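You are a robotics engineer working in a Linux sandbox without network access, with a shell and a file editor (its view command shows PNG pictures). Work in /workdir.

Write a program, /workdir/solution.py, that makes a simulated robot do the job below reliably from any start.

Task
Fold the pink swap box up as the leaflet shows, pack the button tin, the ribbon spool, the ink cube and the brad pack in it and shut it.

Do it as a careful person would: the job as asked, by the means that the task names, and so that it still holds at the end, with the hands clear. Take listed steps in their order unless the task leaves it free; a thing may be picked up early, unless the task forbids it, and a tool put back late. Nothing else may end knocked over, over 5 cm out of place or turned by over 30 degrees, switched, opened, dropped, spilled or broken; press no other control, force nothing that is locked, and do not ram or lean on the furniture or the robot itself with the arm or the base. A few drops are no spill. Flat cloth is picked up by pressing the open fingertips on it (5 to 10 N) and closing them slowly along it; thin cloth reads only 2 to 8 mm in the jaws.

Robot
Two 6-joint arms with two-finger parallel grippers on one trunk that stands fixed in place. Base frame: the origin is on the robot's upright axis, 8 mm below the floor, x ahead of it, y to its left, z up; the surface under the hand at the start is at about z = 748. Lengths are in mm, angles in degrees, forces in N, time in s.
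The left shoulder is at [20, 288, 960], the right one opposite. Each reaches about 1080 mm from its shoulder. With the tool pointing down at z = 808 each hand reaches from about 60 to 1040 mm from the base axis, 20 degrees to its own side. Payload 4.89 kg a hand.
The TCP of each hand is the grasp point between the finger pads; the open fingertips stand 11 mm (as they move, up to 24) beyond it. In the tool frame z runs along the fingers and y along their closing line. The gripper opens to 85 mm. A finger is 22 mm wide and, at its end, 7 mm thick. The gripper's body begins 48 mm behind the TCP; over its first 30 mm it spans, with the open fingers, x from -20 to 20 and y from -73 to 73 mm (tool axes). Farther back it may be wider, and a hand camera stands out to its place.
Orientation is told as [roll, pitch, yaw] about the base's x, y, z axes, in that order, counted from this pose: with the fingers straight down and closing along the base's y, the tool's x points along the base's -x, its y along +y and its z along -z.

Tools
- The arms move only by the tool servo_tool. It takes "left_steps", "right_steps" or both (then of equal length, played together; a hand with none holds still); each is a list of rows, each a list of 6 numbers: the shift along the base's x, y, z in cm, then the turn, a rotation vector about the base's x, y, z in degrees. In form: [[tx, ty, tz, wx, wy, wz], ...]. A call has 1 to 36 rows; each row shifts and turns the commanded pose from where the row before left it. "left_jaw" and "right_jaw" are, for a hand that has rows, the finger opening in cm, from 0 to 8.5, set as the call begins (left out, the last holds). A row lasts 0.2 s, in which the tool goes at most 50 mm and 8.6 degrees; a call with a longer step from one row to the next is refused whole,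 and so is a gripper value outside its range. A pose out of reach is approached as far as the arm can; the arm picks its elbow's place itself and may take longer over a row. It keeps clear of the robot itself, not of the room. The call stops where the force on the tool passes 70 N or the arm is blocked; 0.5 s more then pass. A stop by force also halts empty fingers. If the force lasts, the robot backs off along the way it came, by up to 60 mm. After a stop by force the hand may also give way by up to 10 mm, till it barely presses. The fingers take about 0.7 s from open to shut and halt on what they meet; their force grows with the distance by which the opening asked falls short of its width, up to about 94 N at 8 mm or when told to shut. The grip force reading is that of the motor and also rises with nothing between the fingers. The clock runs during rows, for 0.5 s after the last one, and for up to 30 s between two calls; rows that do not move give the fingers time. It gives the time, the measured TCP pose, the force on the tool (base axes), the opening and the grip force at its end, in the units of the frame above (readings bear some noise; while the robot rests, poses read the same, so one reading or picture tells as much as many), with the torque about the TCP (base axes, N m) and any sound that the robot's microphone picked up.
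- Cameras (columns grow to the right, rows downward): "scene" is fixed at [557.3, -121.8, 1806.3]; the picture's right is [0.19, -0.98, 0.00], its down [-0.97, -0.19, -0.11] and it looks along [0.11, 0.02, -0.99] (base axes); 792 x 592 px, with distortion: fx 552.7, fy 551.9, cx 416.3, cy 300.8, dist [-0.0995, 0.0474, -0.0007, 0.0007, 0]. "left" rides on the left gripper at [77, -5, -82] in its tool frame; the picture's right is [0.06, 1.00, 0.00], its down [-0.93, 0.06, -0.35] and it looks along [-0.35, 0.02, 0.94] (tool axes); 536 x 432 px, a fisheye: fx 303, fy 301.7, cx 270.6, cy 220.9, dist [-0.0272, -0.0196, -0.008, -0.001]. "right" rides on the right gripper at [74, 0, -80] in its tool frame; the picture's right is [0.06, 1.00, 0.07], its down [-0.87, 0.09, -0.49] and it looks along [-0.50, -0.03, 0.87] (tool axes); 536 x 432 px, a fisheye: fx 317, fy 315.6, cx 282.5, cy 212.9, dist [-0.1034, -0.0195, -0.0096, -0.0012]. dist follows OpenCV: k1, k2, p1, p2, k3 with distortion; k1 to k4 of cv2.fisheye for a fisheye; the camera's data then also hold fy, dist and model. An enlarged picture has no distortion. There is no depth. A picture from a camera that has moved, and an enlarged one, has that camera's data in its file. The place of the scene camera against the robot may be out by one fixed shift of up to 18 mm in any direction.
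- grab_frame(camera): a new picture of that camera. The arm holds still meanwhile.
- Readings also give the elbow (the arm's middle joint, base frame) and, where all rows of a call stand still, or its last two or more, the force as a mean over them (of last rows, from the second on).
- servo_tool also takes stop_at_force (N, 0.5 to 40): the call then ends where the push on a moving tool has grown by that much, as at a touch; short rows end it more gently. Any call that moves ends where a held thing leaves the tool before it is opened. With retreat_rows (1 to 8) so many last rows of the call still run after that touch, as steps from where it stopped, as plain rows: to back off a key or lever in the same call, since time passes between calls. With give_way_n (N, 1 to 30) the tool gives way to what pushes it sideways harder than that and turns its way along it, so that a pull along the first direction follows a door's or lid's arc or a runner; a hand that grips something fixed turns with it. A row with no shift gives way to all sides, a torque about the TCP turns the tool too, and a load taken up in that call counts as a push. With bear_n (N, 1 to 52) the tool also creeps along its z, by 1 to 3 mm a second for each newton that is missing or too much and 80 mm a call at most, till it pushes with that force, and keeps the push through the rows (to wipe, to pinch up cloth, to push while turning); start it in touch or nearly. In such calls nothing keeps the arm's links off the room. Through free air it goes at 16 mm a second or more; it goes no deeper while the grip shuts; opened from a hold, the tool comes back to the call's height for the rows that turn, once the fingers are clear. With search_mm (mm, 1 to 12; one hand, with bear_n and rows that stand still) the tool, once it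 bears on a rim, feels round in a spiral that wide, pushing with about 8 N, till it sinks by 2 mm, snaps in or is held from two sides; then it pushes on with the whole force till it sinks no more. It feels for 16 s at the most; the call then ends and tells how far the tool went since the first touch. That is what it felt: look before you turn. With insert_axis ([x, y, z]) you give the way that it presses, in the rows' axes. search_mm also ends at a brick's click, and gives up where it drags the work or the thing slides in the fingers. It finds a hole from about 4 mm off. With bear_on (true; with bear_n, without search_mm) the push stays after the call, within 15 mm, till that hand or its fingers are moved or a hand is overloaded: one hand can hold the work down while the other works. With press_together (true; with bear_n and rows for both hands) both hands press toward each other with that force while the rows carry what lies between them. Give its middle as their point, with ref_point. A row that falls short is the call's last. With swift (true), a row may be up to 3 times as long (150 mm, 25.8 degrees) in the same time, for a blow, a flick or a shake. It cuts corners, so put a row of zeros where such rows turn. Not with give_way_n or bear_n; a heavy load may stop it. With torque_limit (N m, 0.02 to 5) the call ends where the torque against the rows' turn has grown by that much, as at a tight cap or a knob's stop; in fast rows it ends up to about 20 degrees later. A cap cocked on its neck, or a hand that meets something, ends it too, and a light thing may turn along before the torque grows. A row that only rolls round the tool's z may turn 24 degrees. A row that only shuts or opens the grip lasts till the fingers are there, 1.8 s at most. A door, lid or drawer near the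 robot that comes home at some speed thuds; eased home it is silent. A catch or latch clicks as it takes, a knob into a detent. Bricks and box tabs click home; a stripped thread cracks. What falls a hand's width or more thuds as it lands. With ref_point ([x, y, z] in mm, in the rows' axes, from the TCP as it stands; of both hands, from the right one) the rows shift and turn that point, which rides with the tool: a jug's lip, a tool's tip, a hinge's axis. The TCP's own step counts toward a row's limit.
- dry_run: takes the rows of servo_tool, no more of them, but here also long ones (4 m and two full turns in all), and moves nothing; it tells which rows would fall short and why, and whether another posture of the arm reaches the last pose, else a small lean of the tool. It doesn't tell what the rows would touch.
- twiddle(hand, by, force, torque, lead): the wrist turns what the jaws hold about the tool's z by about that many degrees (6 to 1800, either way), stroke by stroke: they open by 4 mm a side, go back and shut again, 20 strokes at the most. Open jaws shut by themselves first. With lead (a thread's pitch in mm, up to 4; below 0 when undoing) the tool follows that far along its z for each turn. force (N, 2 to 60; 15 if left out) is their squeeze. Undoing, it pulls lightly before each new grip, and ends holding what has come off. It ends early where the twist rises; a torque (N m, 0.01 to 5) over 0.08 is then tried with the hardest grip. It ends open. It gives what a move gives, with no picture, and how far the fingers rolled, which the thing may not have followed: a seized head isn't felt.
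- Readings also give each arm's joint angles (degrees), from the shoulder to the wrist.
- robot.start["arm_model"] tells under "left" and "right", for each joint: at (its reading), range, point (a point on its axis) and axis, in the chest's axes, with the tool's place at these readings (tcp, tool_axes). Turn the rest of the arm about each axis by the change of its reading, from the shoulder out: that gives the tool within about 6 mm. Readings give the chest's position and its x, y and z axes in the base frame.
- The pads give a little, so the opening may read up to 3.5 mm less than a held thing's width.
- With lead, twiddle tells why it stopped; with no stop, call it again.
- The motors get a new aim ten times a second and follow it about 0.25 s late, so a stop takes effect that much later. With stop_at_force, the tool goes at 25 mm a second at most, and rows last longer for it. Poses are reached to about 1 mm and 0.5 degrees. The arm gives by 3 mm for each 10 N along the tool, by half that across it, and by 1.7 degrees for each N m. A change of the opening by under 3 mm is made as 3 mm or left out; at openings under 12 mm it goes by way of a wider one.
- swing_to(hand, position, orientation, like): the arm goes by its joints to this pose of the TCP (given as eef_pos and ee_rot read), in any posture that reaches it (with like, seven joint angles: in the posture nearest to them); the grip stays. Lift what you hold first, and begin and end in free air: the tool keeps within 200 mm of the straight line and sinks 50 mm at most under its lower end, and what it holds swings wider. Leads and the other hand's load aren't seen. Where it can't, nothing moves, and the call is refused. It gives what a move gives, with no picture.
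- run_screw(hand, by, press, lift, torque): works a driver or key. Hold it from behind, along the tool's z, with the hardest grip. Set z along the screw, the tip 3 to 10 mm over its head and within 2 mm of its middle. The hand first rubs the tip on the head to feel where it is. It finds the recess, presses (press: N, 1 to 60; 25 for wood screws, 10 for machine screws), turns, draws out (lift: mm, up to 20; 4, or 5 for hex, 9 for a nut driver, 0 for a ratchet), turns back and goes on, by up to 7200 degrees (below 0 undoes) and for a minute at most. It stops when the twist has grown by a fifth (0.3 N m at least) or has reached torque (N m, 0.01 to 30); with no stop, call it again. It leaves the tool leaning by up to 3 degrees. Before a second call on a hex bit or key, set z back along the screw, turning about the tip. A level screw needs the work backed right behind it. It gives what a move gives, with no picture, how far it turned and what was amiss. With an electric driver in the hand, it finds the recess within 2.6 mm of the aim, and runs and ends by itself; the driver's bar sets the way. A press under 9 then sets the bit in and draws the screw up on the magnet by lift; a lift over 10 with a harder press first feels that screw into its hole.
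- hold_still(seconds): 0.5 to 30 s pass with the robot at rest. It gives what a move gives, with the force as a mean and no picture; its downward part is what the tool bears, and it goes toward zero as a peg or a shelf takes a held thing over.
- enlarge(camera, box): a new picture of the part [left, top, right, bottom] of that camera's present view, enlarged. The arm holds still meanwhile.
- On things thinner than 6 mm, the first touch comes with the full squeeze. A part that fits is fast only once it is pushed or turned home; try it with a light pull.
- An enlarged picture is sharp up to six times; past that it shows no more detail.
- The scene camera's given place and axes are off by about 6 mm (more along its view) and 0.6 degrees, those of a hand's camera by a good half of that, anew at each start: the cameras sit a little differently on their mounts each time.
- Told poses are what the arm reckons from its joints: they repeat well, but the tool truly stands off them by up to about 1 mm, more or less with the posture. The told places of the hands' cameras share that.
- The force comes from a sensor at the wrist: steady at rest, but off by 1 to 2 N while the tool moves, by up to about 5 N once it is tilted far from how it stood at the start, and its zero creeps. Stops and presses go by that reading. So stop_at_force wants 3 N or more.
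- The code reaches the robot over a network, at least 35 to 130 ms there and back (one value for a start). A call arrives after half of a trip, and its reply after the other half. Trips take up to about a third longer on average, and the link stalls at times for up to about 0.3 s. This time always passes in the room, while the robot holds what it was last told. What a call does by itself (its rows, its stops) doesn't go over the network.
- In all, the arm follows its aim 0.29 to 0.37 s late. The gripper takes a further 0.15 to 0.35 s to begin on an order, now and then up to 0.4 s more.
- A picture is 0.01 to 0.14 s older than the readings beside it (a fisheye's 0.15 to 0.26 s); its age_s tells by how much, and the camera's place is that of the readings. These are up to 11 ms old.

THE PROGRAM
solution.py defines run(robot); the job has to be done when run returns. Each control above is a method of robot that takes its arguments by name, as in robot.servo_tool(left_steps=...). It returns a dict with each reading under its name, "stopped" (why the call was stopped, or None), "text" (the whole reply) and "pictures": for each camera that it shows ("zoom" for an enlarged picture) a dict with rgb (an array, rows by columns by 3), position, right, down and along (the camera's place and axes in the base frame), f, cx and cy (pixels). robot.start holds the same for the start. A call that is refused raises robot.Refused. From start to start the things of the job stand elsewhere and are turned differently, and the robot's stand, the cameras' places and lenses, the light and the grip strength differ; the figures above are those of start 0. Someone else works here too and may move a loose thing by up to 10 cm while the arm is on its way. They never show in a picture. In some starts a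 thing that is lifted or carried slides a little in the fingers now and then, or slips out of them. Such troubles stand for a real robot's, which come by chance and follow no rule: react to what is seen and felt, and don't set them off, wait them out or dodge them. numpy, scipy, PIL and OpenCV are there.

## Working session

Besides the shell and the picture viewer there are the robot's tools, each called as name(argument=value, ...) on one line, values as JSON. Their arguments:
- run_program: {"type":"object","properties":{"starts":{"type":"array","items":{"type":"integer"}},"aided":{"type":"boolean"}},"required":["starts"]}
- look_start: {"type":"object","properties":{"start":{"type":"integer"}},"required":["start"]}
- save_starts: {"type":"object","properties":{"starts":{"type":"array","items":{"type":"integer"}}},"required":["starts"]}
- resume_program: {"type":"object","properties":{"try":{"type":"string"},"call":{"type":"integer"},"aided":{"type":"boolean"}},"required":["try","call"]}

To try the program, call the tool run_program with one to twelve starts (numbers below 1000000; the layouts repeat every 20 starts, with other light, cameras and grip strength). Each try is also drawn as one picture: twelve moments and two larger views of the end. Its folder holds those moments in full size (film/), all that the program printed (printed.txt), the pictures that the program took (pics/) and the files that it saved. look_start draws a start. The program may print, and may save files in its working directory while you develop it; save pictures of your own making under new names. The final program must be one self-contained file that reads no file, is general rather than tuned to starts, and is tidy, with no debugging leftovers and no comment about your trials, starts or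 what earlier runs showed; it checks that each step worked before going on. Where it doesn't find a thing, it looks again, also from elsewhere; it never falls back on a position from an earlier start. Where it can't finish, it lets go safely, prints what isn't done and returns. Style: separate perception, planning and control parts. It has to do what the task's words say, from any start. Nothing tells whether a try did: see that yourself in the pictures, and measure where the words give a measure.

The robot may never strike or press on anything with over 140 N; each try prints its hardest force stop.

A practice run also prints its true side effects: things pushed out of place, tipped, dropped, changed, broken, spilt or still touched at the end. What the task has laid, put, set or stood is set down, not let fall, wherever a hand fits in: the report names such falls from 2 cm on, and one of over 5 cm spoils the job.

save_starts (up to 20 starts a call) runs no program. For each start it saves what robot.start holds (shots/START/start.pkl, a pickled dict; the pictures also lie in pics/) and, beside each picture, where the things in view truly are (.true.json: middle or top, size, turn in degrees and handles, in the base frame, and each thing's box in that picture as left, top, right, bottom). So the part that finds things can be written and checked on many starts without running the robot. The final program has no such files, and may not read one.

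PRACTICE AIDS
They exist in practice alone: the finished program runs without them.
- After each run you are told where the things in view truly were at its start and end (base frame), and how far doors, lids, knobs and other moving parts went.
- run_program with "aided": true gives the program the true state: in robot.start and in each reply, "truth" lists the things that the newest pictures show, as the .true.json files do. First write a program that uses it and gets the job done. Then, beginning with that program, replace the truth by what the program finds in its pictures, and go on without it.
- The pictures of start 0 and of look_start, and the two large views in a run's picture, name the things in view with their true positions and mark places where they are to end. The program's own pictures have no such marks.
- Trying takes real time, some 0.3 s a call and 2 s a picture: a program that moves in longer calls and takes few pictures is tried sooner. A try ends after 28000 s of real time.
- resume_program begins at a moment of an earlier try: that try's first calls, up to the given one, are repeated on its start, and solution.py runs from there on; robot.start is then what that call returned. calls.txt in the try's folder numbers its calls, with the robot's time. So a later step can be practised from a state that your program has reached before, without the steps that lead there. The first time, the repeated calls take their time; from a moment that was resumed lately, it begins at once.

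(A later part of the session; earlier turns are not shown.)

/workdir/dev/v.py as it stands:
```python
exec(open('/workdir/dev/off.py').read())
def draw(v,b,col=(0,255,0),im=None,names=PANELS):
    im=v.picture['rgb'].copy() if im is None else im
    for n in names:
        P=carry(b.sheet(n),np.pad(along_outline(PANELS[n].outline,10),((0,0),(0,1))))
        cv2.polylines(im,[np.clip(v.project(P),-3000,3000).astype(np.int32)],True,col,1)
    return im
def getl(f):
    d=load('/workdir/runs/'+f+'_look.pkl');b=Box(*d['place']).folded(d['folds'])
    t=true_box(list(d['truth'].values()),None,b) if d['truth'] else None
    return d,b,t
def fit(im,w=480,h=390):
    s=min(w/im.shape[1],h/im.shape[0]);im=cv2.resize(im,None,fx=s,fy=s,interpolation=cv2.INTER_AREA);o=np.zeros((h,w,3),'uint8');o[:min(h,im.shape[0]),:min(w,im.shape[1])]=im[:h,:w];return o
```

```bash
cd /workdir && cat src/30_routes.py
```

```text
# ======================================================================================
# Planning: the fingers' routes
# ======================================================================================
# A route maps names to legs in the order in which they run. Creases spring back by about
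# two fifths, so each one is bent well past square and held there for some seconds.

Leg = namedtuple("Leg", "poses gap stride swing dwell push limit", defaults=(45.0, 8.0, 0.0, 0.0, 0.0))
ACROSS = turn(Z, 90)
UPRIGHT = {"back wall": 90.0, "lid": 0.0}
LID_AT_REST = {"back wall": 25.0, "lid": 14.0}
TUCK = 60.0, 76.0
AJAR, TUCKED, SHUT = 150.0, 172.0, 178.0
SLOTS = dict(zip(SUPPLIES, itertools.product((-1, 1), (-25.0, 39.0))))


def touch(frame, point, facing=np.eye(4), spot=(0.0, 0.0, 0.0), gap=0.0):
    """The tool pose that puts a spot of the fingers on a point of the frame.

    The spot is counted from the middle of the fingertips, with y along the closing line and z
    toward the wrist; facing turns these axes against the frame's.
    """
    return frame @ shift(*point) @ facing @ shift(-spot[0], -spot[1], fingertip(gap) - spot[2]) @ DOWN


def above(pose, height):
    return shift(z=height) @ pose


def behind(pose, distance):
    return pose @ shift(z=-distance)


def sweep(hinge, facing, radius, angles, along=0.0):
    """Poses in which the shut fingertips push a panel's outer face round its hinge."""
    poses = []
    for angle in angles:
        panel = hinge @ turn(Y, -angle)
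        corner = np.clip(5 * facing[:3, :3].T @ panel[:3, 2], -1, 1) * (HALF_WIDTH, THICKNESS, 0)
        poses.append(touch(np.eye(4), carry(panel, (radius, along, -CARD / 2)), facing, corner))
    return poses


def bearing_of(frame):
    return turn(Z, atan2(frame[1, 0], frame[0, 0]))


def walk_route(floor, length, gap, roll, hand, force=7.0):
    """Get a flat edge off the table: one finger rubs it up, the other takes it over from below.

    Returns the legs and a function that places the second finger's corner in the hinge's plane.
    """
    half, skew, push = gap / 2 + THICKNESS, 5.0 * 74 / (gap + 14), 4.5
    rise = 2 * half * sin(roll) + 0.6
    edge = np.sqrt(length ** 2 - rise ** 2) - push

    def pose(point, yaw, tip, finger, up=0.0):
        facing = turn(Z, hand * yaw) @ turn(X, hand * tip)
        return touch(floor, point, facing, (-HALF_WIDTH, hand * finger * half, up), gap)

    def first(out, height, yaw=skew, tip=0.0):
        return pose((out, hand * half, height), yaw, tip, 1)

    def second(out, height, up=0.0, level=False):
        return pose((out, spot[1], height), *((0, 0) if level else (-skew, roll)), -1, up)

    spot = edge, hand * half * (1 - 2 * cos(roll)), 0.6
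    return {
        "near": Leg([first(length + 5, 95), first(length + 5, 6)], gap),
        "land": Leg([first(length + 5, -2)] * 2, gap, 3.0, push=3.5),
        "slide": Leg([first(length - push, -2)] * 2, gap, 3.0, push=force),
        "rub": Leg([first(edge, rise, skew, roll), first(edge, rise, 0, roll), second(edge, 0.6)],
                   gap, 4.0, 2.5),
    }, second


def side_routes(box, name, bend=167, dwell=6.0):
    hinge, fold = box.hinge(name), box.folds[name]
    floor, facing = hinge @ shift(z=-CARD / 2), bearing_of(hinge)
    ahead = sweep(hinge, facing, 40, steps(max(30, fold - 25), bend, 16))
    back = sweep(hinge, facing, 40, steps(bend - 17, 70, 20))
    finish = {"bend": Leg(ahead, 0.0, dwell=dwell), "leave": Leg(back + [above(back[-1], 60)], 0.0)}
    beside = touch(floor, (60, 0, 10))
    if fold > 20:
        yield {"near": Leg([above(beside, 85), beside], 0.0), **finish}
        return
    for hand in (1, -1):
        route, finger = walk_route(floor, PANELS[name].length, 60.0, 4.5, hand, 9.5)
        arc = [finger(46 * cos(angle), 46 * sin(angle) - 5) for angle in (20, 30, 45, 60)]
        yield {**route, "raise": Leg(arc, 60.0, 8.0), "regrip": Leg([beside] * 2, 0.0), **finish}


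def ear_routes(box, name, bend):
    """Sweep an upright ear round with the flank of the shut fingers.

    Its tip must not dip into the creases under it, so a side that isn't locked yet is first eased
    outward, and the fingers push low down and climb as they go.
    """
    side = PANELS[name].parent
    hinge = box.folded({side: 90.0}).hinge(name)
    end = -np.sign(hinge[2, 1])

    def easing(facing, angle):
        return touch(np.eye(4), carry(box.hinge(side) @ turn(Y, -angle), (42, 62 * end, 12)), facing)

    def pushing(facing, angle):
        ear = hinge @ turn(Y, -angle)
        height = np.interp(angle, (-60, 0, 100), (16, 8, 28))
        flank = 12.5 + (50 - height) * max(facing[:3, 2] @ ear[:3, 2], 0)
        return touch(np.eye(4), carry(ear, (45, -height * end, -CARD / 2 - flank)), facing)

    for (lean, toward), yaw in itertools.product(((18, 40), (18, 0), (18, 75), (8, 30), (0, 0)), (0, 90)):
        facing = bearing_of(box.hinge(side)) @ tilt(lean, toward * end) @ turn(Z, yaw)
        ease = [easing(facing, angle) for angle in (112, 80, 86)]
        ease = [above(ease[0], 60), *ease, above(ease[-1], 28)] if box.folds["front wall"] < 80 else []
        ahead = [pushing(facing, angle) for angle in steps(box.folds[name] - 22, bend, 16)]
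        back = [pushing(facing, angle) for angle in steps(bend - 20, 68, 25)]
        yield {"near": Leg([*ease, above(ahead[0], 58 if ease else 85), ahead[0]], 0.0, 30.0),
               "bend": Leg(ahead[1:], 0.0, dwell=5.0, limit=12.0),
               "leave": Leg(back + [above(back[-1], 70)], 0.0)}


def front_raise_routes(box):
    floor = box.hinge("front wall") @ shift(z=-CARD / 2)
    over = [(53.5, 74), (30.5, 86), (2.5, 90), (-21.5, 84), (-35.5, 70), (-40.5, 56)]
    for hand in (1, -1):
        route, finger = walk_route(floor, 104.0, 42.0, 8.0, hand)
        arc = [finger(*point) for point in ((93.5, 14), (86.5, 28), (76.5, 48))]
        roll = [finger(*point, level=True) for point in over]
        yield {**route,
               "raise": Leg(arc + roll, 42.0, 12.0, 4.0, 3.0),
               "leave": Leg(roll[-2:0:-1] + [finger(70, 80, level=True), finger(75, 125, level=True)],
                            42.0, 22.0)}


def front_lock_routes(box):
    """Roll the wall top and the inner wall over the ears, and clasp them with the tabs over their slots.

    The tabs would wedge on the base under a plain squeeze, so the hand rocks to lift them on.
    """
    def astride(out, height, lean=0.0, gap=0.0):
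        return touch(box.hinge("front wall"), (out, aside, height - CARD / 2), tilt(lean) @ ACROSS,
                     (0, gap / 2, 0), gap)

    def spot(wall, over):
        top = min(97, max(over / 2, over - 10))
        out, height = box.folded(dict(zip(FRONT, (wall, top, over - top)))).reach("inner wall", 35)
        return out + CARD / 2 * sin(wall + over), height - 0.5

    def clasping(over, lean):
        out, height = spot(90, over)
        gap = (1 - out) / cos(lean) + 30 * max(-sin(lean), 0)
        return Leg([astride(out + 1, height, lean, gap)] * 2, gap)

    for aside in (-30, 30):
        bends = (45, 42), (60, 55), (75, 70), (88, 85), (90, 100), (90, 112)
        if box.folds["front wall"] > 80:
            bends = bends[-1:]
            near = Leg([above(astride(*spot(*bends[0]), 20, 52), 110)], 52.0)
        elif box.folds["inner wall"] < 30:
            out = 45 + max(box.reach("inner wall")[0], 0)
            near = Leg([astride(out, height, 20, 52) for height in (135, 78)], 52.0)
        else:
            way, bends = ((-5, 145), (-5, 76), (-57, 75)), bends[3:]
            near = Leg([astride(*point, 32, 70) for point in way], 70.0, 15.0)
        rock = zip(np.linspace(-9, -4, 11), np.clip(np.linspace(-13, 13, 11), -9, 8))
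        yield {"near": near,
               "roll": Leg([astride(*spot(*bend), 20, 52) for bend in bends], 52.0, 10.0),
               "turn": clasping(132, 6),
               "clasp": clasping(150, -8),
               "rock": Leg([astride(out, 24, lean) for out, lean in rock] + [astride(-3.3, 23)], 0.0),
               "squeeze": Leg([astride(-3.3, 23)] * 2, 0.0),
               "ease": Leg([astride(-3.3, 23)] * 5, 9.0),
               "open": Leg([astride(out, 23) for out in (-3.3, -3.3, -3.3, -12, -20)], OPEN),
               "leave": Leg([astride(-20, 135)], OPEN, 25.0)}


def back_routes(box):
    """Lift the flap's edge; the finger climbs faster than the edge, or only the lid's crease would bend."""
    floor, (out, height) = box.hinge("back wall") @ shift(z=-CARD / 2), box.reach("flap")
    way = ((8, 243), (15, 244.5), (25, 246), (35, 247), (50, 248), (65, 247), (76, 243), (85, 237), (93, 232))
    for hand in (1, -1):
        route, finger = walk_route(floor, 245.8, 60.0, 12.0, hand)
        arc = [finger(radius * cos(angle), radius * sin(angle), 14) for angle, radius in way
               if radius * cos(angle) < out - 4]
        if height > 20:
            route = {"near": Leg([finger(out + 14, height + 80), finger(out + 14, height, 16)], 60.0)}
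        yield {**route,
               "raise": Leg(arc, 60.0, 20.0, 4.0, 2.0),
               "leave": Leg(arc[-2:-6:-1] + [finger(215, 135), finger(245, 150), finger(245, 220)], 60.0)}


def wall_share(box):
    """The part of the lid's swing that the back wall's crease takes; the lid's own takes the rest."""
    return np.clip(box.folds["back wall"] / max(box.swing, 1), 0.2, 0.85)


def lid_raised(box, angle):
    wall = wall_share(box) * angle
    return box.folded({"back wall": wall, "lid": angle - wall})


def lid_upright(box, wall):
    return box.folded({"back wall": wall, "lid": 90 - wall, "flap": 0.0})


def lid_routes(box):
    """Push the half-raised lid upright with one open finger and pinch it from above."""
    hinge, rest = box.hinge("back wall"), box.swing

    def hooking(angle, clear=0.0):
        out, height = lid_raised(box, angle).reach("flap")
        return touch(hinge, (out + clear, 0, height), ACROSS, (0, -OPEN / 2, 25), OPEN)

    out, height = lid_raised(box, 90).reach("lid", 132)
    hold = touch(hinge, (out, 0, height - CARD / 2), ACROSS)
    yield {"near": Leg([above(hooking(rest, 14), 75), hooking(rest, 14)], OPEN),
           "raise": Leg([hooking(angle) for angle in steps(rest, 79, 8)], OPEN, 25.0),
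           "narrow": Leg([above(hold, 35)] * 3, 16.0, 4.0),
           "lower": Leg([hold], 16.0, 12.0),
           "pinch": Leg([hold] * 3, 0.0)}


def wall_arc(box, pose, fold):
    """Poses in which the pinched lid stays upright while it leads the back wall round to a fold."""
    grip = inverse(box.sheet("lid")) @ pose
    walls = steps(box.folds["back wall"], fold, 15)[1:]
    return [lid_upright(box, wall).sheet("lid") @ grip for wall in walls]


def balanced(box):
    """The box with its lid upright and its back wall where the two set creases' springs balance."""
    return lid_upright(box, 46 + lid_raised(box, 90).folds["back wall"] / 4)


def lid_release_route(box, pose):
    """Follow the lid back while opening by degrees; let go at once, its spring would shove the box away."""
    def following(lean):
        leaning = box.folded({name: box.folds[name] * (1 - lean / 90) for name in UPRIGHT})
        return shift(*(leaning.hinge("flap") - box.hinge("flap"))[:3, 3]) @ pose

    legs = {f"lean {lean}": Leg([following(lean)] * 2, 4 + 65 * sin(lean)) for lean in (9, 18, 27, 36)}
    return {**legs, "leave": Leg([following(36), above(following(36), 90)], OPEN, 20.0)}


def slide_routes(box, move):
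    """Take the box by a raised side and slide it over the table."""
    for name, lean in itertools.product(SIDES, (0, 20, -20)):
        if box.folds[name] > 75:
            start = touch(box.hinge(name), (0, 0, 28), tilt(lean, 90) @ ACROSS)
            end = shift(*move) @ start
            yield {"near": Leg([above(start, 90), start], 40.0, 30.0),
                   "pinch": Leg([start] * 3, 0.0),
                   "slide": Leg([end], 0.0, 15.0),
                   "open": Leg([end] * 3, 40.0),
                   "leave": Leg([above(end, 90)], 40.0)}


def spin_leg(box, pose, yaw, move):
    """Slide the held box, then turn it about the middle of its base."""
    grip = inverse(box.pose) @ pose
    return Leg([box.moved(*move[:2], part).pose @ grip for part in steps(0, yaw, 7.9)], 0.0, 15.0)


def wing_routes(box, name):
    """Sweep a wing round; the fingers swing wide at first, since the lid may twist away in its pinch."""
    hinge, bend = box.hinge(name), 168
    angles = steps(-40, bend, 16)
    leads = np.interp(angles, (0, 25, 70, 105), (0, 16, 16, 0))
    for lean in (55, 65):
        facing = bearing_of(hinge) @ tilt(lean) @ ACROSS
        ahead = [shift(*(lead * hinge[:3, 2])) @ pose
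                 for lead, pose in zip(leads, sweep(hinge, facing, 34, angles))]
        back = sweep(hinge, facing, 34, steps(bend - 20, 70, 25))
        yield {"near": Leg([behind(ahead[0], 90), ahead[0]], 0.0),
               "bend": Leg(ahead[1:], 0.0, dwell=5.0, limit=14.0),
               "leave": Leg(back + [behind(back[-1], 110)], 0.0, dwell=0.5)}


def flap_routes(box, pose):
    """Slide the pinch up from the lid to the flap and break the flap's crease by swinging the lid back."""
    names, bent, eased = ("back wall", "lid", "flap"), (19, 4, 120), (74, 6, 60)

    def swing(first, last):
        return [box.folded(dict(zip(names, folds))).sheet("flap") @ inverse(box.sheet("flap"))
                for folds in np.linspace(first, last, 14)]

    there = swing([box.folds[name] for name in names], bent)
    back = swing(bent, eased)[1::2] + swing(eased, (38, 14, 66))[4::3]
    for lean in (0, 20, -20):
        pinch = above(pose, 33) @ shift(z=fingertip(0)) @ turn(Y, lean) @ shift(z=-fingertip(0))
        yield {"loosen": Leg([pose] * 2, 12.0),
               "slide": Leg([pinch], 12.0, 12.0),
               "pinch": Leg([pinch] * 3, 0.0),
               "bend": Leg([move @ pinch for move in there], 0.0, dwell=4.0),
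               "back": Leg([move @ pinch for move in back], 0.0),
               "open": Leg([back[-1] @ pinch] * 2, 60.0),
               "leave": Leg([behind(back[-1] @ pinch, 80)], 60.0)}


def tuck_folds(box):
    """The lid's folds while its flap is led in; a lid that is ajar is taken about where it stands."""
    return steps(np.clip(box.swing - 93, TUCK[0], TUCK[1] - 3), TUCK[1], 2.0)


def shut_routes(box):
    """Stand the back wall up, then fold the lid over with one open finger while the other backs that wall.

    The wings pass over the back ears only if the wall leads. So the lid is lifted just enough for
    the fingers to get down behind it; they push at its foot, and only then spread over the crease.
    """
    back, rest = box.hinge("back wall"), box.swing

    def hooking(angle, clear=0.0):
        out, height = lid_raised(box, angle).reach("lid")
        lean, depth = (np.interp(angle, (35, 70), ends) for ends in ((15, 28), (24, 60)))
        point = out + clear, 0, max(height, 55)
        return touch(back, point, tilt(lean) @ ACROSS, (0, OPEN / 2 + 12, depth), OPEN)

    def pushing(wall, fold, reach, lean, gap=0.0):
        lid = inverse(back) @ box.folded({"back wall": wall}).hinge("lid") @ turn(Y, -fold)
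        point = carry(lid, (reach, 0, -CARD / 2))
        return touch(back, point, tilt(lean) @ ACROSS, (0, gap / 2 + THICKNESS, 0), gap)

    def astride(fold, gap=OPEN):
        lean = np.interp(fold, (45, TUCK[0], 90), (50, 38, 9)) - (OPEN - gap) / 10
        return pushing(90, fold, ((gap + THICKNESS) * cos(lean) - 3) / sin(fold), lean, gap)

    def off(pose, *offsets):
        return [shift(*(out * back[:3, 0] + up * Z)) @ pose for out, up in offsets]

    down = [astride(fold) for fold in steps(TUCK[1] + 3, 90, 3)]
    enter = [astride(fold) for fold in tuck_folds(box)] + down[:1]
    finish = {"enter": Leg(enter, OPEN),
              "down": Leg(down, OPEN, limit=14.0),
              "leave": Leg(off(down[-1], (8, 25), (90, 130)), OPEN, 30.0)}
    if rest > AJAR:
        yield {"near": Leg(off(enter[0], (60, 110), (28, 6), (0, 0)), OPEN, limit=14.0), **finish}
        return
    stand = [pushing(wall, 40, 10, 32 + wall / 10) for wall in steps(26, 86, 9)]
    gaps = steps(0, OPEN, 30)[1:]
    spread = stand[-1:] + [shift(*(2 * back[:3, 0])) @ astride(45, gap) for gap in gaps]
    yield {"near": Leg([above(hooking(rest, 25), 110), hooking(rest, 25)], OPEN),
           "raise": Leg([hooking(angle) for angle in steps(min(rest, 60), 66, 9)], OPEN, 22.0),
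           "dive": Leg([pushing(30, 40, 70, 35), shift(*(20 * back[:3, 0])) @ stand[0]], 0.0, 12.0),
           "stand": Leg(stand, 0.0, limit=16.0),
           **{f"spread to {gap:.0f}": Leg([start] * 3 + [end], gap, 10.0)
              for gap, start, end in zip(gaps, spread, spread[1:])},
           "swing": Leg([astride(fold) for fold in steps(50, TUCK[0], 5)], OPEN, limit=14.0),
           **finish}


def tuck_route(box, hold):
    """From its hold on the front wall, the other hand bends the flap in and leads it behind that wall.

    It then backs off level, or it would drag the flap's edge up onto the wall.
    """
    facing = hold @ DOWN
    facing[:3, 3] = 0
    aside = carry(inverse(box.pose) @ hold, (0, 0, fingertip(0)))[0]

    def pushing(lid, flaps):
        hinge = box.folded({"back wall": 88.5, "lid": lid + 1.5}).hinge("flap")
        return sweep(hinge, facing, 27, flaps, -aside)

    rest, folds = box.folds["flap"], tuck_folds(box)
    lead = [pushing(lid, [124])[0] for lid in folds]
    press = touch(box.pose, (aside, -52, 53), turn(Z, -box.place[3]) @ facing)
    away = [shift(*(up * Z - out * box.pose[:3, 1])) @ lead[-1] for out, up in ((11, 1), (22, 12), (22, 47))]
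    return {"off": Leg([behind(hold, 30), behind(hold, 70)], 0.0),
            "bend": Leg(pushing(folds[0], [rest - 25, *steps(rest - 10, 124, 10)]), 0.0),
            "enter": Leg(lead, 0.0),
            "away": Leg(away, 0.0, 10.0),
            "press": Leg([above(press, 30), above(press, 8), above(press, 3), above(press, -3)], 0.0, 30.0),
            "leave": Leg([above(press, 10), behind(press, 120)], 0.0)}


def base_holds(box, bearings=range(0, 360, 45)):
    """Poses in which shut fingertips stand on the base, leaning toward one of the bearings."""
    grid = itertools.product((-42, 0, 42), (-36, 0, 36), (18, 28, 38), bearings, range(0, 360, 90))
    return np.array([touch(box.pose, (x, y, CARD + sin(lean) * (THICKNESS if roll % 180 else HALF_WIDTH)),
                           turn(Z, toward) @ tilt(lean) @ turn(Z, roll))
                     for x, y, lean, toward, roll in grid])


def tab_press(box, hold):
    """A hold on the base, moved so that the fingers' lowest edge stands on one end of the wall top."""
    local = inverse(box.pose) @ hold
    tip, along = carry(local, fingertip(0) * Z), local[:3, 2]
    edge = tip + (tip[2] - CARD) * (along[2] * along - Z) / (1 - along[2] ** 2)
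    return box.pose @ shift(*((-66 * np.sign(along[0]), -76.5, 53.2) - edge)) @ local


def wall_holds(box):
    """Poses in which the end of the shut fingers bears on the front wall's outer top edge."""
    grid = itertools.product((-20, 0, 20), (36, 42), (0, 180))
    return np.array([touch(box.pose, (x, -83, 53), turn(Z, -90) @ tilt(lean) @ ACROSS, (0, -2, 0))
                     @ turn(Z, roll) for x, lean, roll in grid])


def slot(box, name):
    """Where a supply is to stand in the box, clear of the wings and the flap."""
    side, row = SLOTS[name]
    return box.pose @ shift(side * (52 - SUPPLIES[name].width / 2), row, CARD)


def grips(box, item):
    """Pairs of poses in which to take a supply and to set it down in its slot."""
    kind = SUPPLIES[item.name]
    turns = range(0, 360, 30 if kind.round else 90 if kind.width == kind.length else 180)
    for cant, lean, yaw, facing in itertools.product((0, 10, -10), (0, 13, -13, 26, -26), turns, (90, 270)):
        grip = touch(np.eye(4), (0, 0, 3.5 + HALF_WIDTH * abs(sin(lean))), tilt(lean), gap=kind.width)
        take = shift(*item.place) @ turn(Z, item.yaw + yaw) @ turn(X, cant) @ grip
        yield above(take, 30 * abs(sin(cant))), slot(box, item.name) @ turn(Z, facing) @ grip
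```

```bash
cd /workdir && cat src/40_plan.py
```

```text
# ======================================================================================
# Planning: which hand does what, and in which posture
# ======================================================================================

Stage = namedtuple("Stage", "score worker route hold")
NO_STAGE = Stage(-np.inf, None, None, None)
AMPLE, CRAMPED = 40.0, -12.0
HOVER = 100.0
ASIDE = 440.0
SIDEWAYS = -45, 0, 45, 135, 180, 225


def flipped(route):
    return {name: leg._replace(poses=[pose @ turn(Z, 180) for pose in leg.poses])
            for name, leg in route.items()}


def corrected(route, correction):
    return {name: leg._replace(poses=[correction @ pose for pose in leg.poses])
            for name, leg in route.items()}


def either_way(routes):
    return [variant for route in routes for variant in (route, flipped(route))]


def hover(hold):
    return behind(above(hold, 15), HOVER)


def poses_of(route):
    return np.array([pose for leg in route.values() for pose in leg.poses])


def swept(box, *passing):
    """Points of the card above the table, as it stands and as it passes through some folds."""
    return np.vstack([box.folded(folds).raised_points() for folds in ({}, *passing)])


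def apart(centres, radii, others, other_radii):
    """For each set of balls (sets x balls x 3), its distance from the other balls."""
    gaps = np.full(len(centres), np.inf)
    for radius in np.unique(other_radii):
        tree = cKDTree(others[..., other_radii == radius, :].reshape(-1, 3))
        near = tree.query(centres, distance_upper_bound=radius + radii.max() + 2 * AMPLE)[0]
        gaps = np.minimum(gaps, (near - radii - radius).reshape(len(centres), -1).min(axis=1))
    return gaps


def comfort(*margins):
    """One score from several margins: mainly the worst, which is below 0 if the plan fails."""
    margins = np.array(np.broadcast_arrays(*margins), float)
    shortfall = np.maximum(2 * AMPLE - margins, 0).mean(axis=0)
    return np.minimum(margins.min(axis=0), AMPLE) - 0.05 * shortfall


def stagger(arms, tracks):
    """The clearance between two moving arms, and by how many rows the right should lag for it."""
    (left, radii), (right, _) = (arms[hand].balls(tracks[hand], 60.0) for hand in HANDS)
    gaps = np.array([apart(right, radii, balls, radii) for balls in left])
    rows = np.arange(-len(right), len(left) + len(right))

    def clearance(lag):
        passing = gaps[np.clip(rows, 0, len(left) - 1), np.clip(rows - lag, 0, len(right) - 1)]
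        return min(passing.min(), 30) - abs(lag) / 10

    return max((clearance(lag), lag) for lag in range(-len(right), len(left) + 1))


class Planner:
    def __init__(self, arms):
        self.arms = arms
        self.leaflet = self.obstacles = self.outlines = self.ground = self.aisle = None

    def furnish(self, box, leaflet, board, ground):
        """Take note of the leaflet, which leans back from its foot, the loaded board and the table.

        There may be a wall beside the table, so the arms should not swing out much beyond these.
        """
        foot, rim = (at_height(along_outline(outline, 12.0), box.place[2]) for outline in (leaflet, board))
        slope = Z + 0.45 * unit(foot.mean(axis=0) * (1, 1, 0))
        self.leaflet = np.vstack([foot + height * slope for height in range(0, 300, 12)])
        self.obstacles = cKDTree(np.vstack([self.leaflet, rim + 15 * Z]))
        self.outlines = [(leaflet, 35.0), (board, 0.0)]
        self.ground = ground
        self.aisle = min(ground[:, 1].min() - 130, -590), max(ground[:, 1].max() + 130, 590)

    def admit_to_board(self):
        self.obstacles = cKDTree(self.leaflet)

    def park(self, hand, table, aside=210.0):
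        """A pose near the trunk, out of the scene camera's way."""
        return shift(400, aside * self.arms[hand].mirror[1], table + 310) @ tilt(15, 180) @ DOWN

    def home(self, hand, place, back=190.0, height=295.0):
        """A pose above everything on the table from which the hand's camera looks at a place."""
        arm = self.arms[hand]
        way = arm.shoulder[:2] - place[:2]
        stand = shift(max(back, np.linalg.norm(way) - 780), -50 * arm.mirror[1], height)
        poses = (shift(*place[:3]) @ turn(Z, atan2(way[1], way[0]) - aside * arm.mirror[1]) @ stand
                 for aside in range(0, 181, 5))
        pose = next(pose for pose in poses if np.linalg.norm(pose[:2, 3] - arm.shoulder[:2]) > 330)
        if abs(pose[1, 3]) > 470 and back > 200:
            return self.home(hand, place, back - 20, height)
        return pose @ tilt(15) @ turn(Z, 180) @ DOWN

    def nearest(self, place):
        return min(HANDS, key=lambda hand: np.linalg.norm(self.arms[hand].shoulder - place[:3]))

    def overhead(self, hand, place, yaw, height=230.0):
        """An upright pose over a place; at yaw 0 the camera is on the shoulder's side."""
        way = place[:2] - self.arms[hand].shoulder[:2]
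        return shift(*place[:3]) @ shift(z=height) @ turn(Z, atan2(way[1], way[0]) + yaw) @ DOWN

    def room(self, centres, radii, table):
        """How far each set of balls keeps from the obstacles, the aisle's sides and the table top."""
        things = self.obstacles.query(centres, distance_upper_bound=200)[0] - radii
        sides = np.minimum(centres[..., 1] - self.aisle[0], self.aisle[1] - centres[..., 1]) - radii
        height = (centres[..., 2] - radii - table)[..., FINGER_BALLS:]
        margins = 2 * things, AMPLE + sides / 2, 4 * height
        return np.min([margin.reshape(len(centres), -1).min(axis=1) for margin in margins], axis=0)

    def judge(self, hand, route, table):
        """A route's margins to the arm's limits and to the room, and the balls that it sweeps."""
        arm, poses = self.arms[hand], poses_of(route)
        parts = [arm.balls(leg.poses, leg.gap) for leg in route.values()]
        centres, radii = np.vstack([centres for centres, _ in parts]), parts[0][1]
        return 2 * arm.ease(poses), self.room(centres[None], radii, table)[0], centres, radii

    def pair(self, box, routes, holds, keep_off, workers=HANDS, sequel=None):
        """The best way for one hand to run one of the routes while the other takes one of the holds.

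        sequel(box, hold) gives a pose that the holding hand must be able to take next.
        """
        best = NO_STAGE
        later = [[sequel(box, hold) for hold in holds]] if sequel else []
        paths = np.stack([hover(holds), (hover(holds) + holds) / 2, holds, *later], axis=1)
        card = cKDTree(keep_off)
        for worker in workers:
            arm = self.arms[OTHER[worker]]
            centres, radii = arm.balls(paths, 0.0)
            ease, room = 2 * arm.ease(paths), self.room(centres, radii, box.place[2])
            to_card = card.query(centres[:, :3, :HAND_BALLS], distance_upper_bound=90)[0]
            free = 3 * (to_card - radii[:HAND_BALLS]).min(axis=(1, 2))
            usable = np.argsort(-comfort(ease, room, free))[:400]
            for route in routes:
                reach, space, track, sizes = self.judge(worker, route, box.place[2])
                if min(reach, space) < best.score:
                    continue
                gaps = apart(centres[usable, 2:], radii, track, sizes)
                gaps = np.minimum(gaps, apart(centres[usable, :2], radii, track[[0, 1, -1]], sizes))
                scores = comfort(reach, space, ease[usable], room[usable], free[usable], gaps)
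                scores -= 20 * (1 + holds[usable, 2, 2])
                if scores.max() > best.score + 2:
                    stage = Stage(scores.max(), worker, route, holds[usable[scores.argmax()]])
                    stage = stage._replace(score=min(stage.score, 10 + self.crossing(box, stage)))
                    best = max(best, stage, key=lambda option: option.score)
        return best

    def crossing(self, box, stage):
        """The clearance between the arms on their ways from their lookouts to a stage and back."""
        clearances = []
        for pose in poses_of(stage.route)[[0, -1]]:
            goals = {stage.worker: pose, OTHER[stage.worker]: hover(stage.hold)}
            tracks = {hand: [self.home(hand, box.place)] for hand in HANDS}
            for hand, track in tracks.items():
                track += self.arms[hand].glide(track[0], goals[hand], 7)
            clearances.append(stagger(self.arms, tracks)[0])
        return min(clearances)

    def beside(self, box, routes, worker, other):
        """The best of the routes for one hand while the other stands at a given pose."""
        centres, radii = self.arms[OTHER[worker]].balls([other], 0.0)
        stages = []
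        for route in routes:
            reach, space, track, sizes = self.judge(worker, route, box.place[2])
            score = comfort(reach, space, apart(centres, radii, track, sizes)[0])
            stages.append(Stage(score, worker, route, None))
        return max(stages, key=lambda stage: stage.score)

    def passage(self, box, hand, goal, other):
        """The margin of a hand's way in to a goal, past the box and the other hand."""
        arm = self.arms[hand]
        centres, radii = arm.balls(arm.glide(self.home(hand, box.place, 330), goal, 12), 30.0)
        card = (cKDTree(box.points()).query(centres)[0] - radii).min()
        return 15 + 2 * min(card, apart(*self.arms[OTHER[hand]].balls([other], 0.0), centres, radii)[0])

    def pinned_stage(self, box, routes, passing):
        """The best way to run one of routes(box) on the pinned box while it passes through some folds."""
        return self.pair(box, either_way(routes(box)), base_holds(box), swept(box, *passing))

    def lock_stage(self, box):
        routes, holds = either_way(front_lock_routes(box)), base_holds(box, SIDEWAYS)
        keep_off = swept(box, *(dict(zip(FRONT, (90, 90, fold))) for fold in (0, 45)))
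        return self.pair(box, routes, holds, keep_off, sequel=tab_press)

    def wing_stage(self, wing, box, hand, pose):
        return self.beside(box, either_way(wing_routes(box, wing)), OTHER[hand], pose)

    def flap_stage(self, box, hand, pose):
        return self.pair(box, list(flap_routes(box, pose)), base_holds(box), box.raised_points(), [hand])

    def shut_stage(self, box):
        return self.pair(box, either_way(shut_routes(box)), wall_holds(box), np.zeros((0, 3)))

    def margins(self, panel, box, hand, pose):
        """The margins for folding a wing or the flap while a hand at this pose holds the lid.

        The box stays as it stands for the flap, so it must suit the packing and the shutting too.
        """
        if panel in WINGS:
            stage = self.wing_stage(panel, box, hand, pose)
            yield stage.score
            yield self.passage(box, OTHER[hand], stage.route["near"].poses[0], pose)
        else:
            rest = lid_raised(box, 40).folded({"flap": 66.0})
            yield self.card_room(rest)
            stage = self.flap_stage(box, hand, pose)
            yield stage.score
            yield self.passage(box, OTHER[hand], hover(stage.hold), pose)
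            yield self.shut_stage(rest).score

    def spin(self, panel, box, hand, pose):
        """The shift and turn of the held box that suit the folding of a panel best, with their score."""
        move, best = self.roomier(box, radius=170.0), (-np.inf, 0)
        for yaw in sorted(range(-300, 301, 15), key=abs):
            leg, cost = spin_leg(box, pose, yaw, move), abs(yaw) / 40
            reach, space, _, _ = self.judge(hand, {"spin": leg}, box.place[2])
            score = min(15 + reach, space, AMPLE)
            if reach <= 0 or score - cost <= best[0]:
                continue
            for margin in self.margins(panel, box.moved(*move[:2], yaw), hand, leg.poses[-1]):
                score = min(score, margin)
                if score - cost <= best[0]:
                    break
            best = max(best, (score - cost, yaw))
        return best[0], move, best[1]

    def lid_stage(self, box):
        """The best way to take hold of the lid, in view of the folds to be made with that grip."""
        keep_off, holds, held = swept(box, UPRIGHT), base_holds(box), balanced(box)
        panels = [wing for wing in WINGS if box.folds[wing] < 45] + ["flap"]
        stages = [self.pair(box, [route], holds, keep_off, [hand])
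                  for route in either_way(lid_routes(box)) for hand in HANDS]
        stages.sort(key=lambda stage: -stage.score)
        easing = held.sheet("lid") @ inverse(lid_raised(box, 90).sheet("lid"))
        best, outlook = stages[0], -np.inf
        for stage in stages:
            if stage.route is None:
                break
            pose = easing @ stage.route["pinch"].poses[0]
            score = min(stage.score, AMPLE / 2)
            for panel in panels:
                if score > outlook:
                    score = min(score, self.spin(panel, held, stage.worker, pose)[0])
            if score > outlook:
                best, outlook = stage, score
        return best

    def card_room(self, box):
        """The margin by which the open box keeps off the leaflet and from over the supplies."""
        points, (board, _) = box.raised_points(), self.outlines[-1]
        return min(2 * (self.obstacles.query(points)[0].min() - 8), outside(board, points).min() - 25)

    def leeway(self, box, moves, zones):
        """The margins by which the slid box stays on the table, and it and its zones off other things."""
        card = box.points()[::2]
        margins = [(-outside(self.ground, box.place[:3] + moves) - 45) / 2]
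        for outline, keep in self.outlines:
            margins.append(2 * (outside(outline, zones + moves[:, None]).min(axis=1) - keep))
            now = min(outside(outline, card).min(), 12.0)
            passing = [outside(outline, card + part * moves[:, None]).min(axis=1)
                       for part in (0.2, 0.4, 0.7, 1.0)]
            margins.append(AMPLE + 10 * np.minimum(np.min(passing, axis=0) - now + 1, 0))
        return margins

    def relief(self, box, plan, score):
        """A short slide of the box after which plan(box) gives a clearly better score, if there is one."""
        moves = np.vstack([circle(radius)[::3] for radius in (30.0, 60.0)])
        leeways = np.min(self.leeway(box, moves, carry(box.pose, circle(110.0))), axis=0)
        best, bar = np.zeros(3), score + 6
        for move, leeway in zip(moves, leeways):
            if leeway > max(bar, 10):
                merit = min(plan(box.moved(*move[:2])).score, leeway)
                if merit > bar:
                    best, bar = move, merit + 2
        return best

    def roomier(self, box, edges=(), choices=(), radius=125.0):
        """The shift of the box that leaves room round it and at some panels' edges.

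        It also brings one route out of each of the choices within a hand's reach.
        """
        moves = level_grid(np.zeros(3), 210, 15).reshape(-1, 3)
        moves = moves[(outside(self.ground, box.place[:3] + moves) < -60) | ~moves.any(axis=1)]
        zones = np.vstack([carry(box.hinge(name), circle(1.0) * (25, 50, 0) + (PANELS[name].length + 8) * X)
                           for name in edges] + [carry(box.pose, circle(radius))])
        margins, strain = self.leeway(box, moves, zones), 0.0
        for arm in self.arms.values():
            far = np.linalg.norm((box.place[:3] + moves - arm.shoulder)[:, :2], axis=1)
            near = np.linalg.norm((zones + moves[:, None] - arm.shoulder)[..., :2], axis=-1).min(axis=1)
            strain += np.maximum(far - 780, 0) + np.maximum(390 - near, 0)
        shifts = np.array([shift(*move) for move in moves])[:, None]
        for routes in choices:
            margins.append(np.max([1.5 * arm.ease(shifts @ poses_of(route))
                                   for route in either_way(routes) for arm in self.arms.values()], axis=0))
        effort = np.linalg.norm(moves, axis=1) / 8 + 4 * moves.any(axis=1)
        return moves[np.argmax(comfort(*margins) - strain / 3 - effort)]

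    def fetch(self, box, item, others):
        """The best way to carry a supply into the box, low over whatever lies between."""
        things = np.vstack([box.raised_points()] + [item_points(other) for other in others])
        near, plan = cKDTree(things), cKDTree(things[:, :2])
        width, best = SUPPLIES[item.name].width, NO_STAGE
        fingers = [(x, side * (width / 2 + y), 12) for x in (-8, 0, 8) for y in (10, 15) for side in (-1, 1)]
        for (take, put), hand in itertools.product(grips(box, item), HANDS):
            cost = 150 * (1 + take[2, 2]) + 6 * (hand != self.nearest(item.place))
            if AMPLE - cost <= best.score or self.arms[hand].ease([[take], [put]]).min() < 0:
                continue
            way = [take] + self.arms[hand].glide(take, put, int(np.linalg.norm((put - take)[:3, 3]) / 25) + 3)
            under = plan.query_ball_point([pose[:2, 3] for pose in way], 80.0)
            way = [above(pose, (things[k, 2] - item.place[2]).max(initial=10) + 10 + take[2, 3] - pose[2, 3])
                   for pose, k in zip(way, under)]
            high = shift(*(50 * unit(self.arms[hand].shoulder - take[:3, 3]) + 80 * Z))
            route = {"near": Leg([high @ behind(take, HOVER), behind(take, HOVER)], OPEN),
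                     "take": Leg([behind(take, 30), take], width + 18),
                     "carry": Leg(way, width),
                     "put": Leg([put], width),
                     "leave": Leg([behind(put, HOVER), high @ behind(put, HOVER)], OPEN)}
            reach, space, track, sizes = self.judge(hand, route, box.place[2])
            body = 3 * (near.query(track, distance_upper_bound=120)[0] - sizes)[:, FINGER_BALLS:].min()
            gap = 4 * (near.query(carry(take, fingers))[0].min() - 5)
            parked = self.arms[OTHER[hand]].balls([self.park(OTHER[hand], box.place[2], ASIDE)], OPEN)
            cost += np.linalg.norm(difference(take, put)[1]) / 40
            score = comfort(reach, space, body, gap, apart(*parked, track, sizes)[0]) - cost
            if score > best.score:
                best = Stage(score, hand, route, None)
        return best
```

```bash
cd /workdir && cat dev/t_wing.py; python3 dev/t_wing.py 104_start102; cat dev/wrap.py; ls runs/104_start102 | head -80
```

```text
exec(open('/workdir/dev/v.py').read())
import sys
for f in sorted(sum([glob.glob('runs/%s*/*_look.pkl'%p) for p in sys.argv[1:]],[])):
    d=pickle.load(open(f,'rb'))
    w=[n for r in d['scans'] for n in r if n in WINGS]
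    if len(w)!=1: continue
    w=w[0];b=Box(*d['place']).folded(d['folds']);t=true_box(list(d['truth'].values()),None,b)
    tw=d['truth'].get('pink swap box '+w.replace('wing','lid wing'))
    if not tw: continue
    H=inverse(b.hinge(w))
    print(f[5:-9],SHORT[w],'now %.0f'%tw['now'],'pivot',carry(H,tw['pivot']),'box',(H[:3,:3]@(t.place-b.place)[:3]),'yaw %.1f'%wrap(t.place-b.place)[3],'bw %.0f'%b.folds['back wall'])
104_start102/022 lw now 95 pivot [ 0.3 12.8  0.2] box [-1.   0.5  1. ] yaw -0.1 bw 58
104_start102/023 rw now 2 pivot [ -6.1 -13.1   0.6] box [-10.6  -0.5   1.4] yaw -0.5 bw 56
104_start102/026 rw now 46 pivot [-32.5 -13.8   0.7] box [-33.8  -0.5   2.9] yaw -0.2 bw 56

LOG=open('log.txt','w',buffering=1);_run=run;STATE={'truth':{},'n':0}
def log(*a,**k): print(*a,file=LOG,**k)
def dump(kind,views,**k):
    STATE['n']+=1
    vs=[dict(camera=v.camera,picture=dict(v.picture,rgb=cv2.imencode('.png',v.picture['rgb'])[1]),balls=v.balls,pink=STATE['job'].bench.eyes.colours[v.camera].copy()) for v in views]
    pickle.dump(dict(views=vs,mounts={c:m.copy() for c,m in views[0].mounts.items()},truth=dict(STATE['truth']),**k),open('%03d_%s.pkl'%(STATE['n'],kind),'wb'))
class Spy:
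    def __init__(s,r): s.r=r;s.start=r.start;s.Refused=r.Refused;s.calls=0
    def __getattr__(s,n):
        def f(**a):
            r=getattr(s.r,n)(**a);s.calls+=1
            if n in('servo_tool','hold_still'): STATE['truth']={}
            STATE['truth'].update({t['name']:t for t in r.get('truth',[])})
            if r.get('stopped') and not 'stop_at_force' in a or 'out of reach' in r['text']: log('\n  STOP@%d'%s.calls,r['stopped'],[l for l in r['text'].splitlines() if 'reach' in l])
            return r
        return f
def fshow(b,t=None):
    old=STATE.get('folds',{});STATE['folds']=dict(b.folds);err={n:v-t.seen[n] for n,v in b.folds.items() if t and n in t.seen and abs(v-t.seen[n])>3.5}
    return ' '.join('%s=%.0f'%(SHORT[n],v)+('(%+.0f)'%err[n] if n in err else '') for n,v in b.folds.items() if abs(v-old.get(n,0))>1.5 or n in err)
def tbox(b): return true_box(list(STATE['truth'].values()),None,b) if STATE['truth'] else None
_track=track_box
def track_box(box,views,scans=(),settled=()):
    dump('look',views,place=box.place,folds=box.folds,scans=scans,settled=settled);f=_track(box,views,scans,settled);t=tbox(box)
    log('\n  L%d'%STATE['n'],f and ('moved %s'%(f.place-box.place).round()[[0,1,3]] if abs(f.place-box.place).max()>4 else '')+(' err %s'%wrap(f.place-t.place) if t and abs(wrap(f.place-t.place)).max()>2 else ''),f and '%.2f'%agreement(f,views),f and fshow(f,t))
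    if FIX and t and (not f or max([abs(f.folds[n]-v) for n,v in t.seen.items() if n not in FRONT[1:]]+[0])>4):
        log('  FIX');f=(f or t).folded(t.seen)
    return f
_find=find_item
def find_item(view,name,centre,half):
    dump('item',[view],name=name,centre=centre,half=half);i=_find(view,name,centre,half);t=STATE['truth'].get(name)
    log(' I%d'%STATE['n'],name[:3],i and (np.r_[(i.place-t['centre'])[:2],(i.yaw-t['yaw']+45)%90-45][:3-SUPPLIES[name].round] if t else i.place[:2]),end='');return i
def spy(cls,name,after):
    f=getattr(cls,name)
    def g(s,*a,**k):
        try: r=f(s,*a,**k)
        except Blocked as e: after(s,'!',*a);raise
        try: after(s,r,*a)
        except Exception as e: log('LOGERR',e)
        return r
    setattr(cls,name,g)
spy(Rig,'feel',lambda s,r,h,way,un,p:log(' feel %.1fmm %.1fN'%(r@way if not isinstance(r,str) else 0,(un-s.force(h))@way),end=''))
spy(Rig,'tow',lambda s,r,h,w,f:log(' tow %.1fmm %.0fN grip %.0fN'%((s.aims[h]-w[-1])[2,3],s.force(h)[2],s.now[h+'_grasp_force']),end=''))
spy(Rig,'press',lambda s,r,h,p,d:log(' press %s %.0fN'%(h[0],s.force(h)[2]),end=''))
spy(Rig,'lower',lambda s,r,h,p,f:log(' lower',r,'%.1fmm'%(s.pose(h)-p)[2,3],end=''))
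spy(Rig,'holding',lambda s,r,h,f=8:(r or f>1) and log(' g%.1f/%.0fN'%(s.gap(h),s.now[h+'_grasp_force']),end=''))
spy(Rig,'brace',lambda s,r,h,f:log(' brace',(s.force(h)-f).round().astype(int),end=''))
_agr=agreement
def agreement(*a): STATE['agr']=_agr(*a);return STATE['agr']
spy(Bench,'glance',lambda s,r,h:log(' gl',r if isinstance(r,str) else '%.1f'%np.linalg.norm((r@s.box.pose-s.box.pose)[:2,3]),'%.2f'%STATE['agr'],end=''))
spy(Planner,'roomier',lambda s,r,*a:len(a)>1 and r.any() and log(' room',r[:2],end=''))
spy(Planner,'spin',lambda s,r,n,b,h,p:log(' spin',h[0],SHORT[n],'%.0f'%r[0],r[2],r[1][:2] if r[1].any() else '',end=''))
def _follow(s,r,h,route,*n):
    t=tbox(STATE['job'].box);log(' %s:%s'%(h[0],'+'.join(n)),(STATE['job'].box.pose[:3,:3].T@s.force(h)).round().astype(int),show(t,'fw wt iw' if 'rock' in route else 'bw l f lbe rbe').split(']')[1] if t and n and 'put' not in route else '',s.heard[STATE.get('h',0):].replace('heard',''),end='');STATE['h']=len(s.heard)
spy(Rig,'follow',_follow)
_f2=Rig.follow
def _split(s,h,route,*n):
    for part in ([n[:2],n[2:3],n[3:]] if 'swing' in n else [n]): _f2(s,h,route,*part)
Rig.follow=_split
def _wait(s,r,t):
    b=STATE['job'].box;t=tbox(b);log(' dwell',*['%.0fN'%np.linalg.norm(s.force(h)) for h in HANDS],*['%s=%.0f'%(SHORT[n],v) for n,v in (t.seen if t else {}).items() if abs(v-b.folds[n])>3],end='')
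spy(Rig,'wait',_wait)
_attempt=Job.attempt
def attempt(s,step):
    STATE['job']=s
    def st(k):
        nm=getattr(step,'func',step).__name__;log('\n#',nm,*getattr(step,'args',()),k or '','t=%.0f c%d'%(s.rig.now['t'],s.rig.robot.calls),s.rig.heard[STATE.get('h',0):],end='');STATE['h']=len(s.rig.heard)
        if not k:
            e=s.bench.eyes;pickle.dump(dict(place=s.box.place,folds=s.box.folds,settled=s.bench.settled,sides=s.sides,leaflet=s.bench.leaflet,items=[tuple(i) for i in s.bench.items.values()],mounts=e.mounts,pinks=e.colours,first={c:dict(v.picture,rgb=v.picture['rgb'].shape) for c,v in e.first.items()},poses=e.first_poses,outlines=s.planner.outlines,ground=s.planner.ground,step=STATE.setdefault('step',0)),open('state_%d.pkl'%s.rig.robot.calls,'wb'));STATE['step']+=1
        if nm==UNTIL: raise Trouble('enough')
        try: return step(k)
        except Blocked as e: log(' BLOCKED',e);raise
    return _attempt(s,st)
Job.attempt=attempt
def run(robot):
    t=time.time()
    try: _run(Spy(robot))
    except Exception:
        import traceback;print(traceback.format_exc()[-900:])
    log('\nreal',time.time()-t)

spy(Planner,'relief',lambda s,r,b,p,sc:log(' RELIEF %.0f'%sc,r[:2],end=''))
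spy(Job,'take_places',lambda s,r,p:log(' stage',r if isinstance(r,str) else '%.0f'%r.score,end=''))
spy(Job,'sweep_wing',lambda s,r,h,ro:log(' SPRING',r if isinstance(r,str) else '%.1f'%r,end=''))
001_item.pkl
002_item.pkl
003_item.pkl
004_item.pkl
005_item.pkl
006_item.pkl
007_look.pkl
008_look.pkl
009_look.pkl
010_look.pkl
011_look.pkl
012_look.pkl
013_look.pkl
014_look.pkl
015_look.pkl
016_look.pkl
017_look.pkl
018_look.pkl
019_look.pkl
020_look.pkl
021_look.pkl
022_look.pkl
023_look.pkl
024_look.pkl
025_look.pkl
026_look.pkl
027_look.pkl
028_look.pkl
029_item.pkl
030_item.pkl
031_item.pkl
032_item.pkl
033_item.pkl
034_item.pkl
035_look.pkl
036_item.pkl
037_item.pkl
038_item.pkl
039_item.pkl
040_item.pkl
041_item.pkl
042_item.pkl
043_item.pkl
044_look.pkl
045_look.pkl
046_look.pkl
047_look.pkl
048_look.pkl
049_look.pkl
050_look.pkl
051_look.pkl
052_look.pkl
053_look.pkl
054_look.pkl
055_look.pkl
calls.txt
film
film.png
log.txt
pics
printed.txt
solution.py
state_0.pkl
state_104.pkl
state_118.pkl
state_132.pkl
state_146.pkl
state_166.pkl
state_192.pkl
state_212.pkl
state_23.pkl
state_360.pkl
state_392.pkl
state_43.pkl
state_432.pkl
state_523.pkl
state_558.pkl
state_63.pkl
state_77.pkl
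state_91.pkl
```

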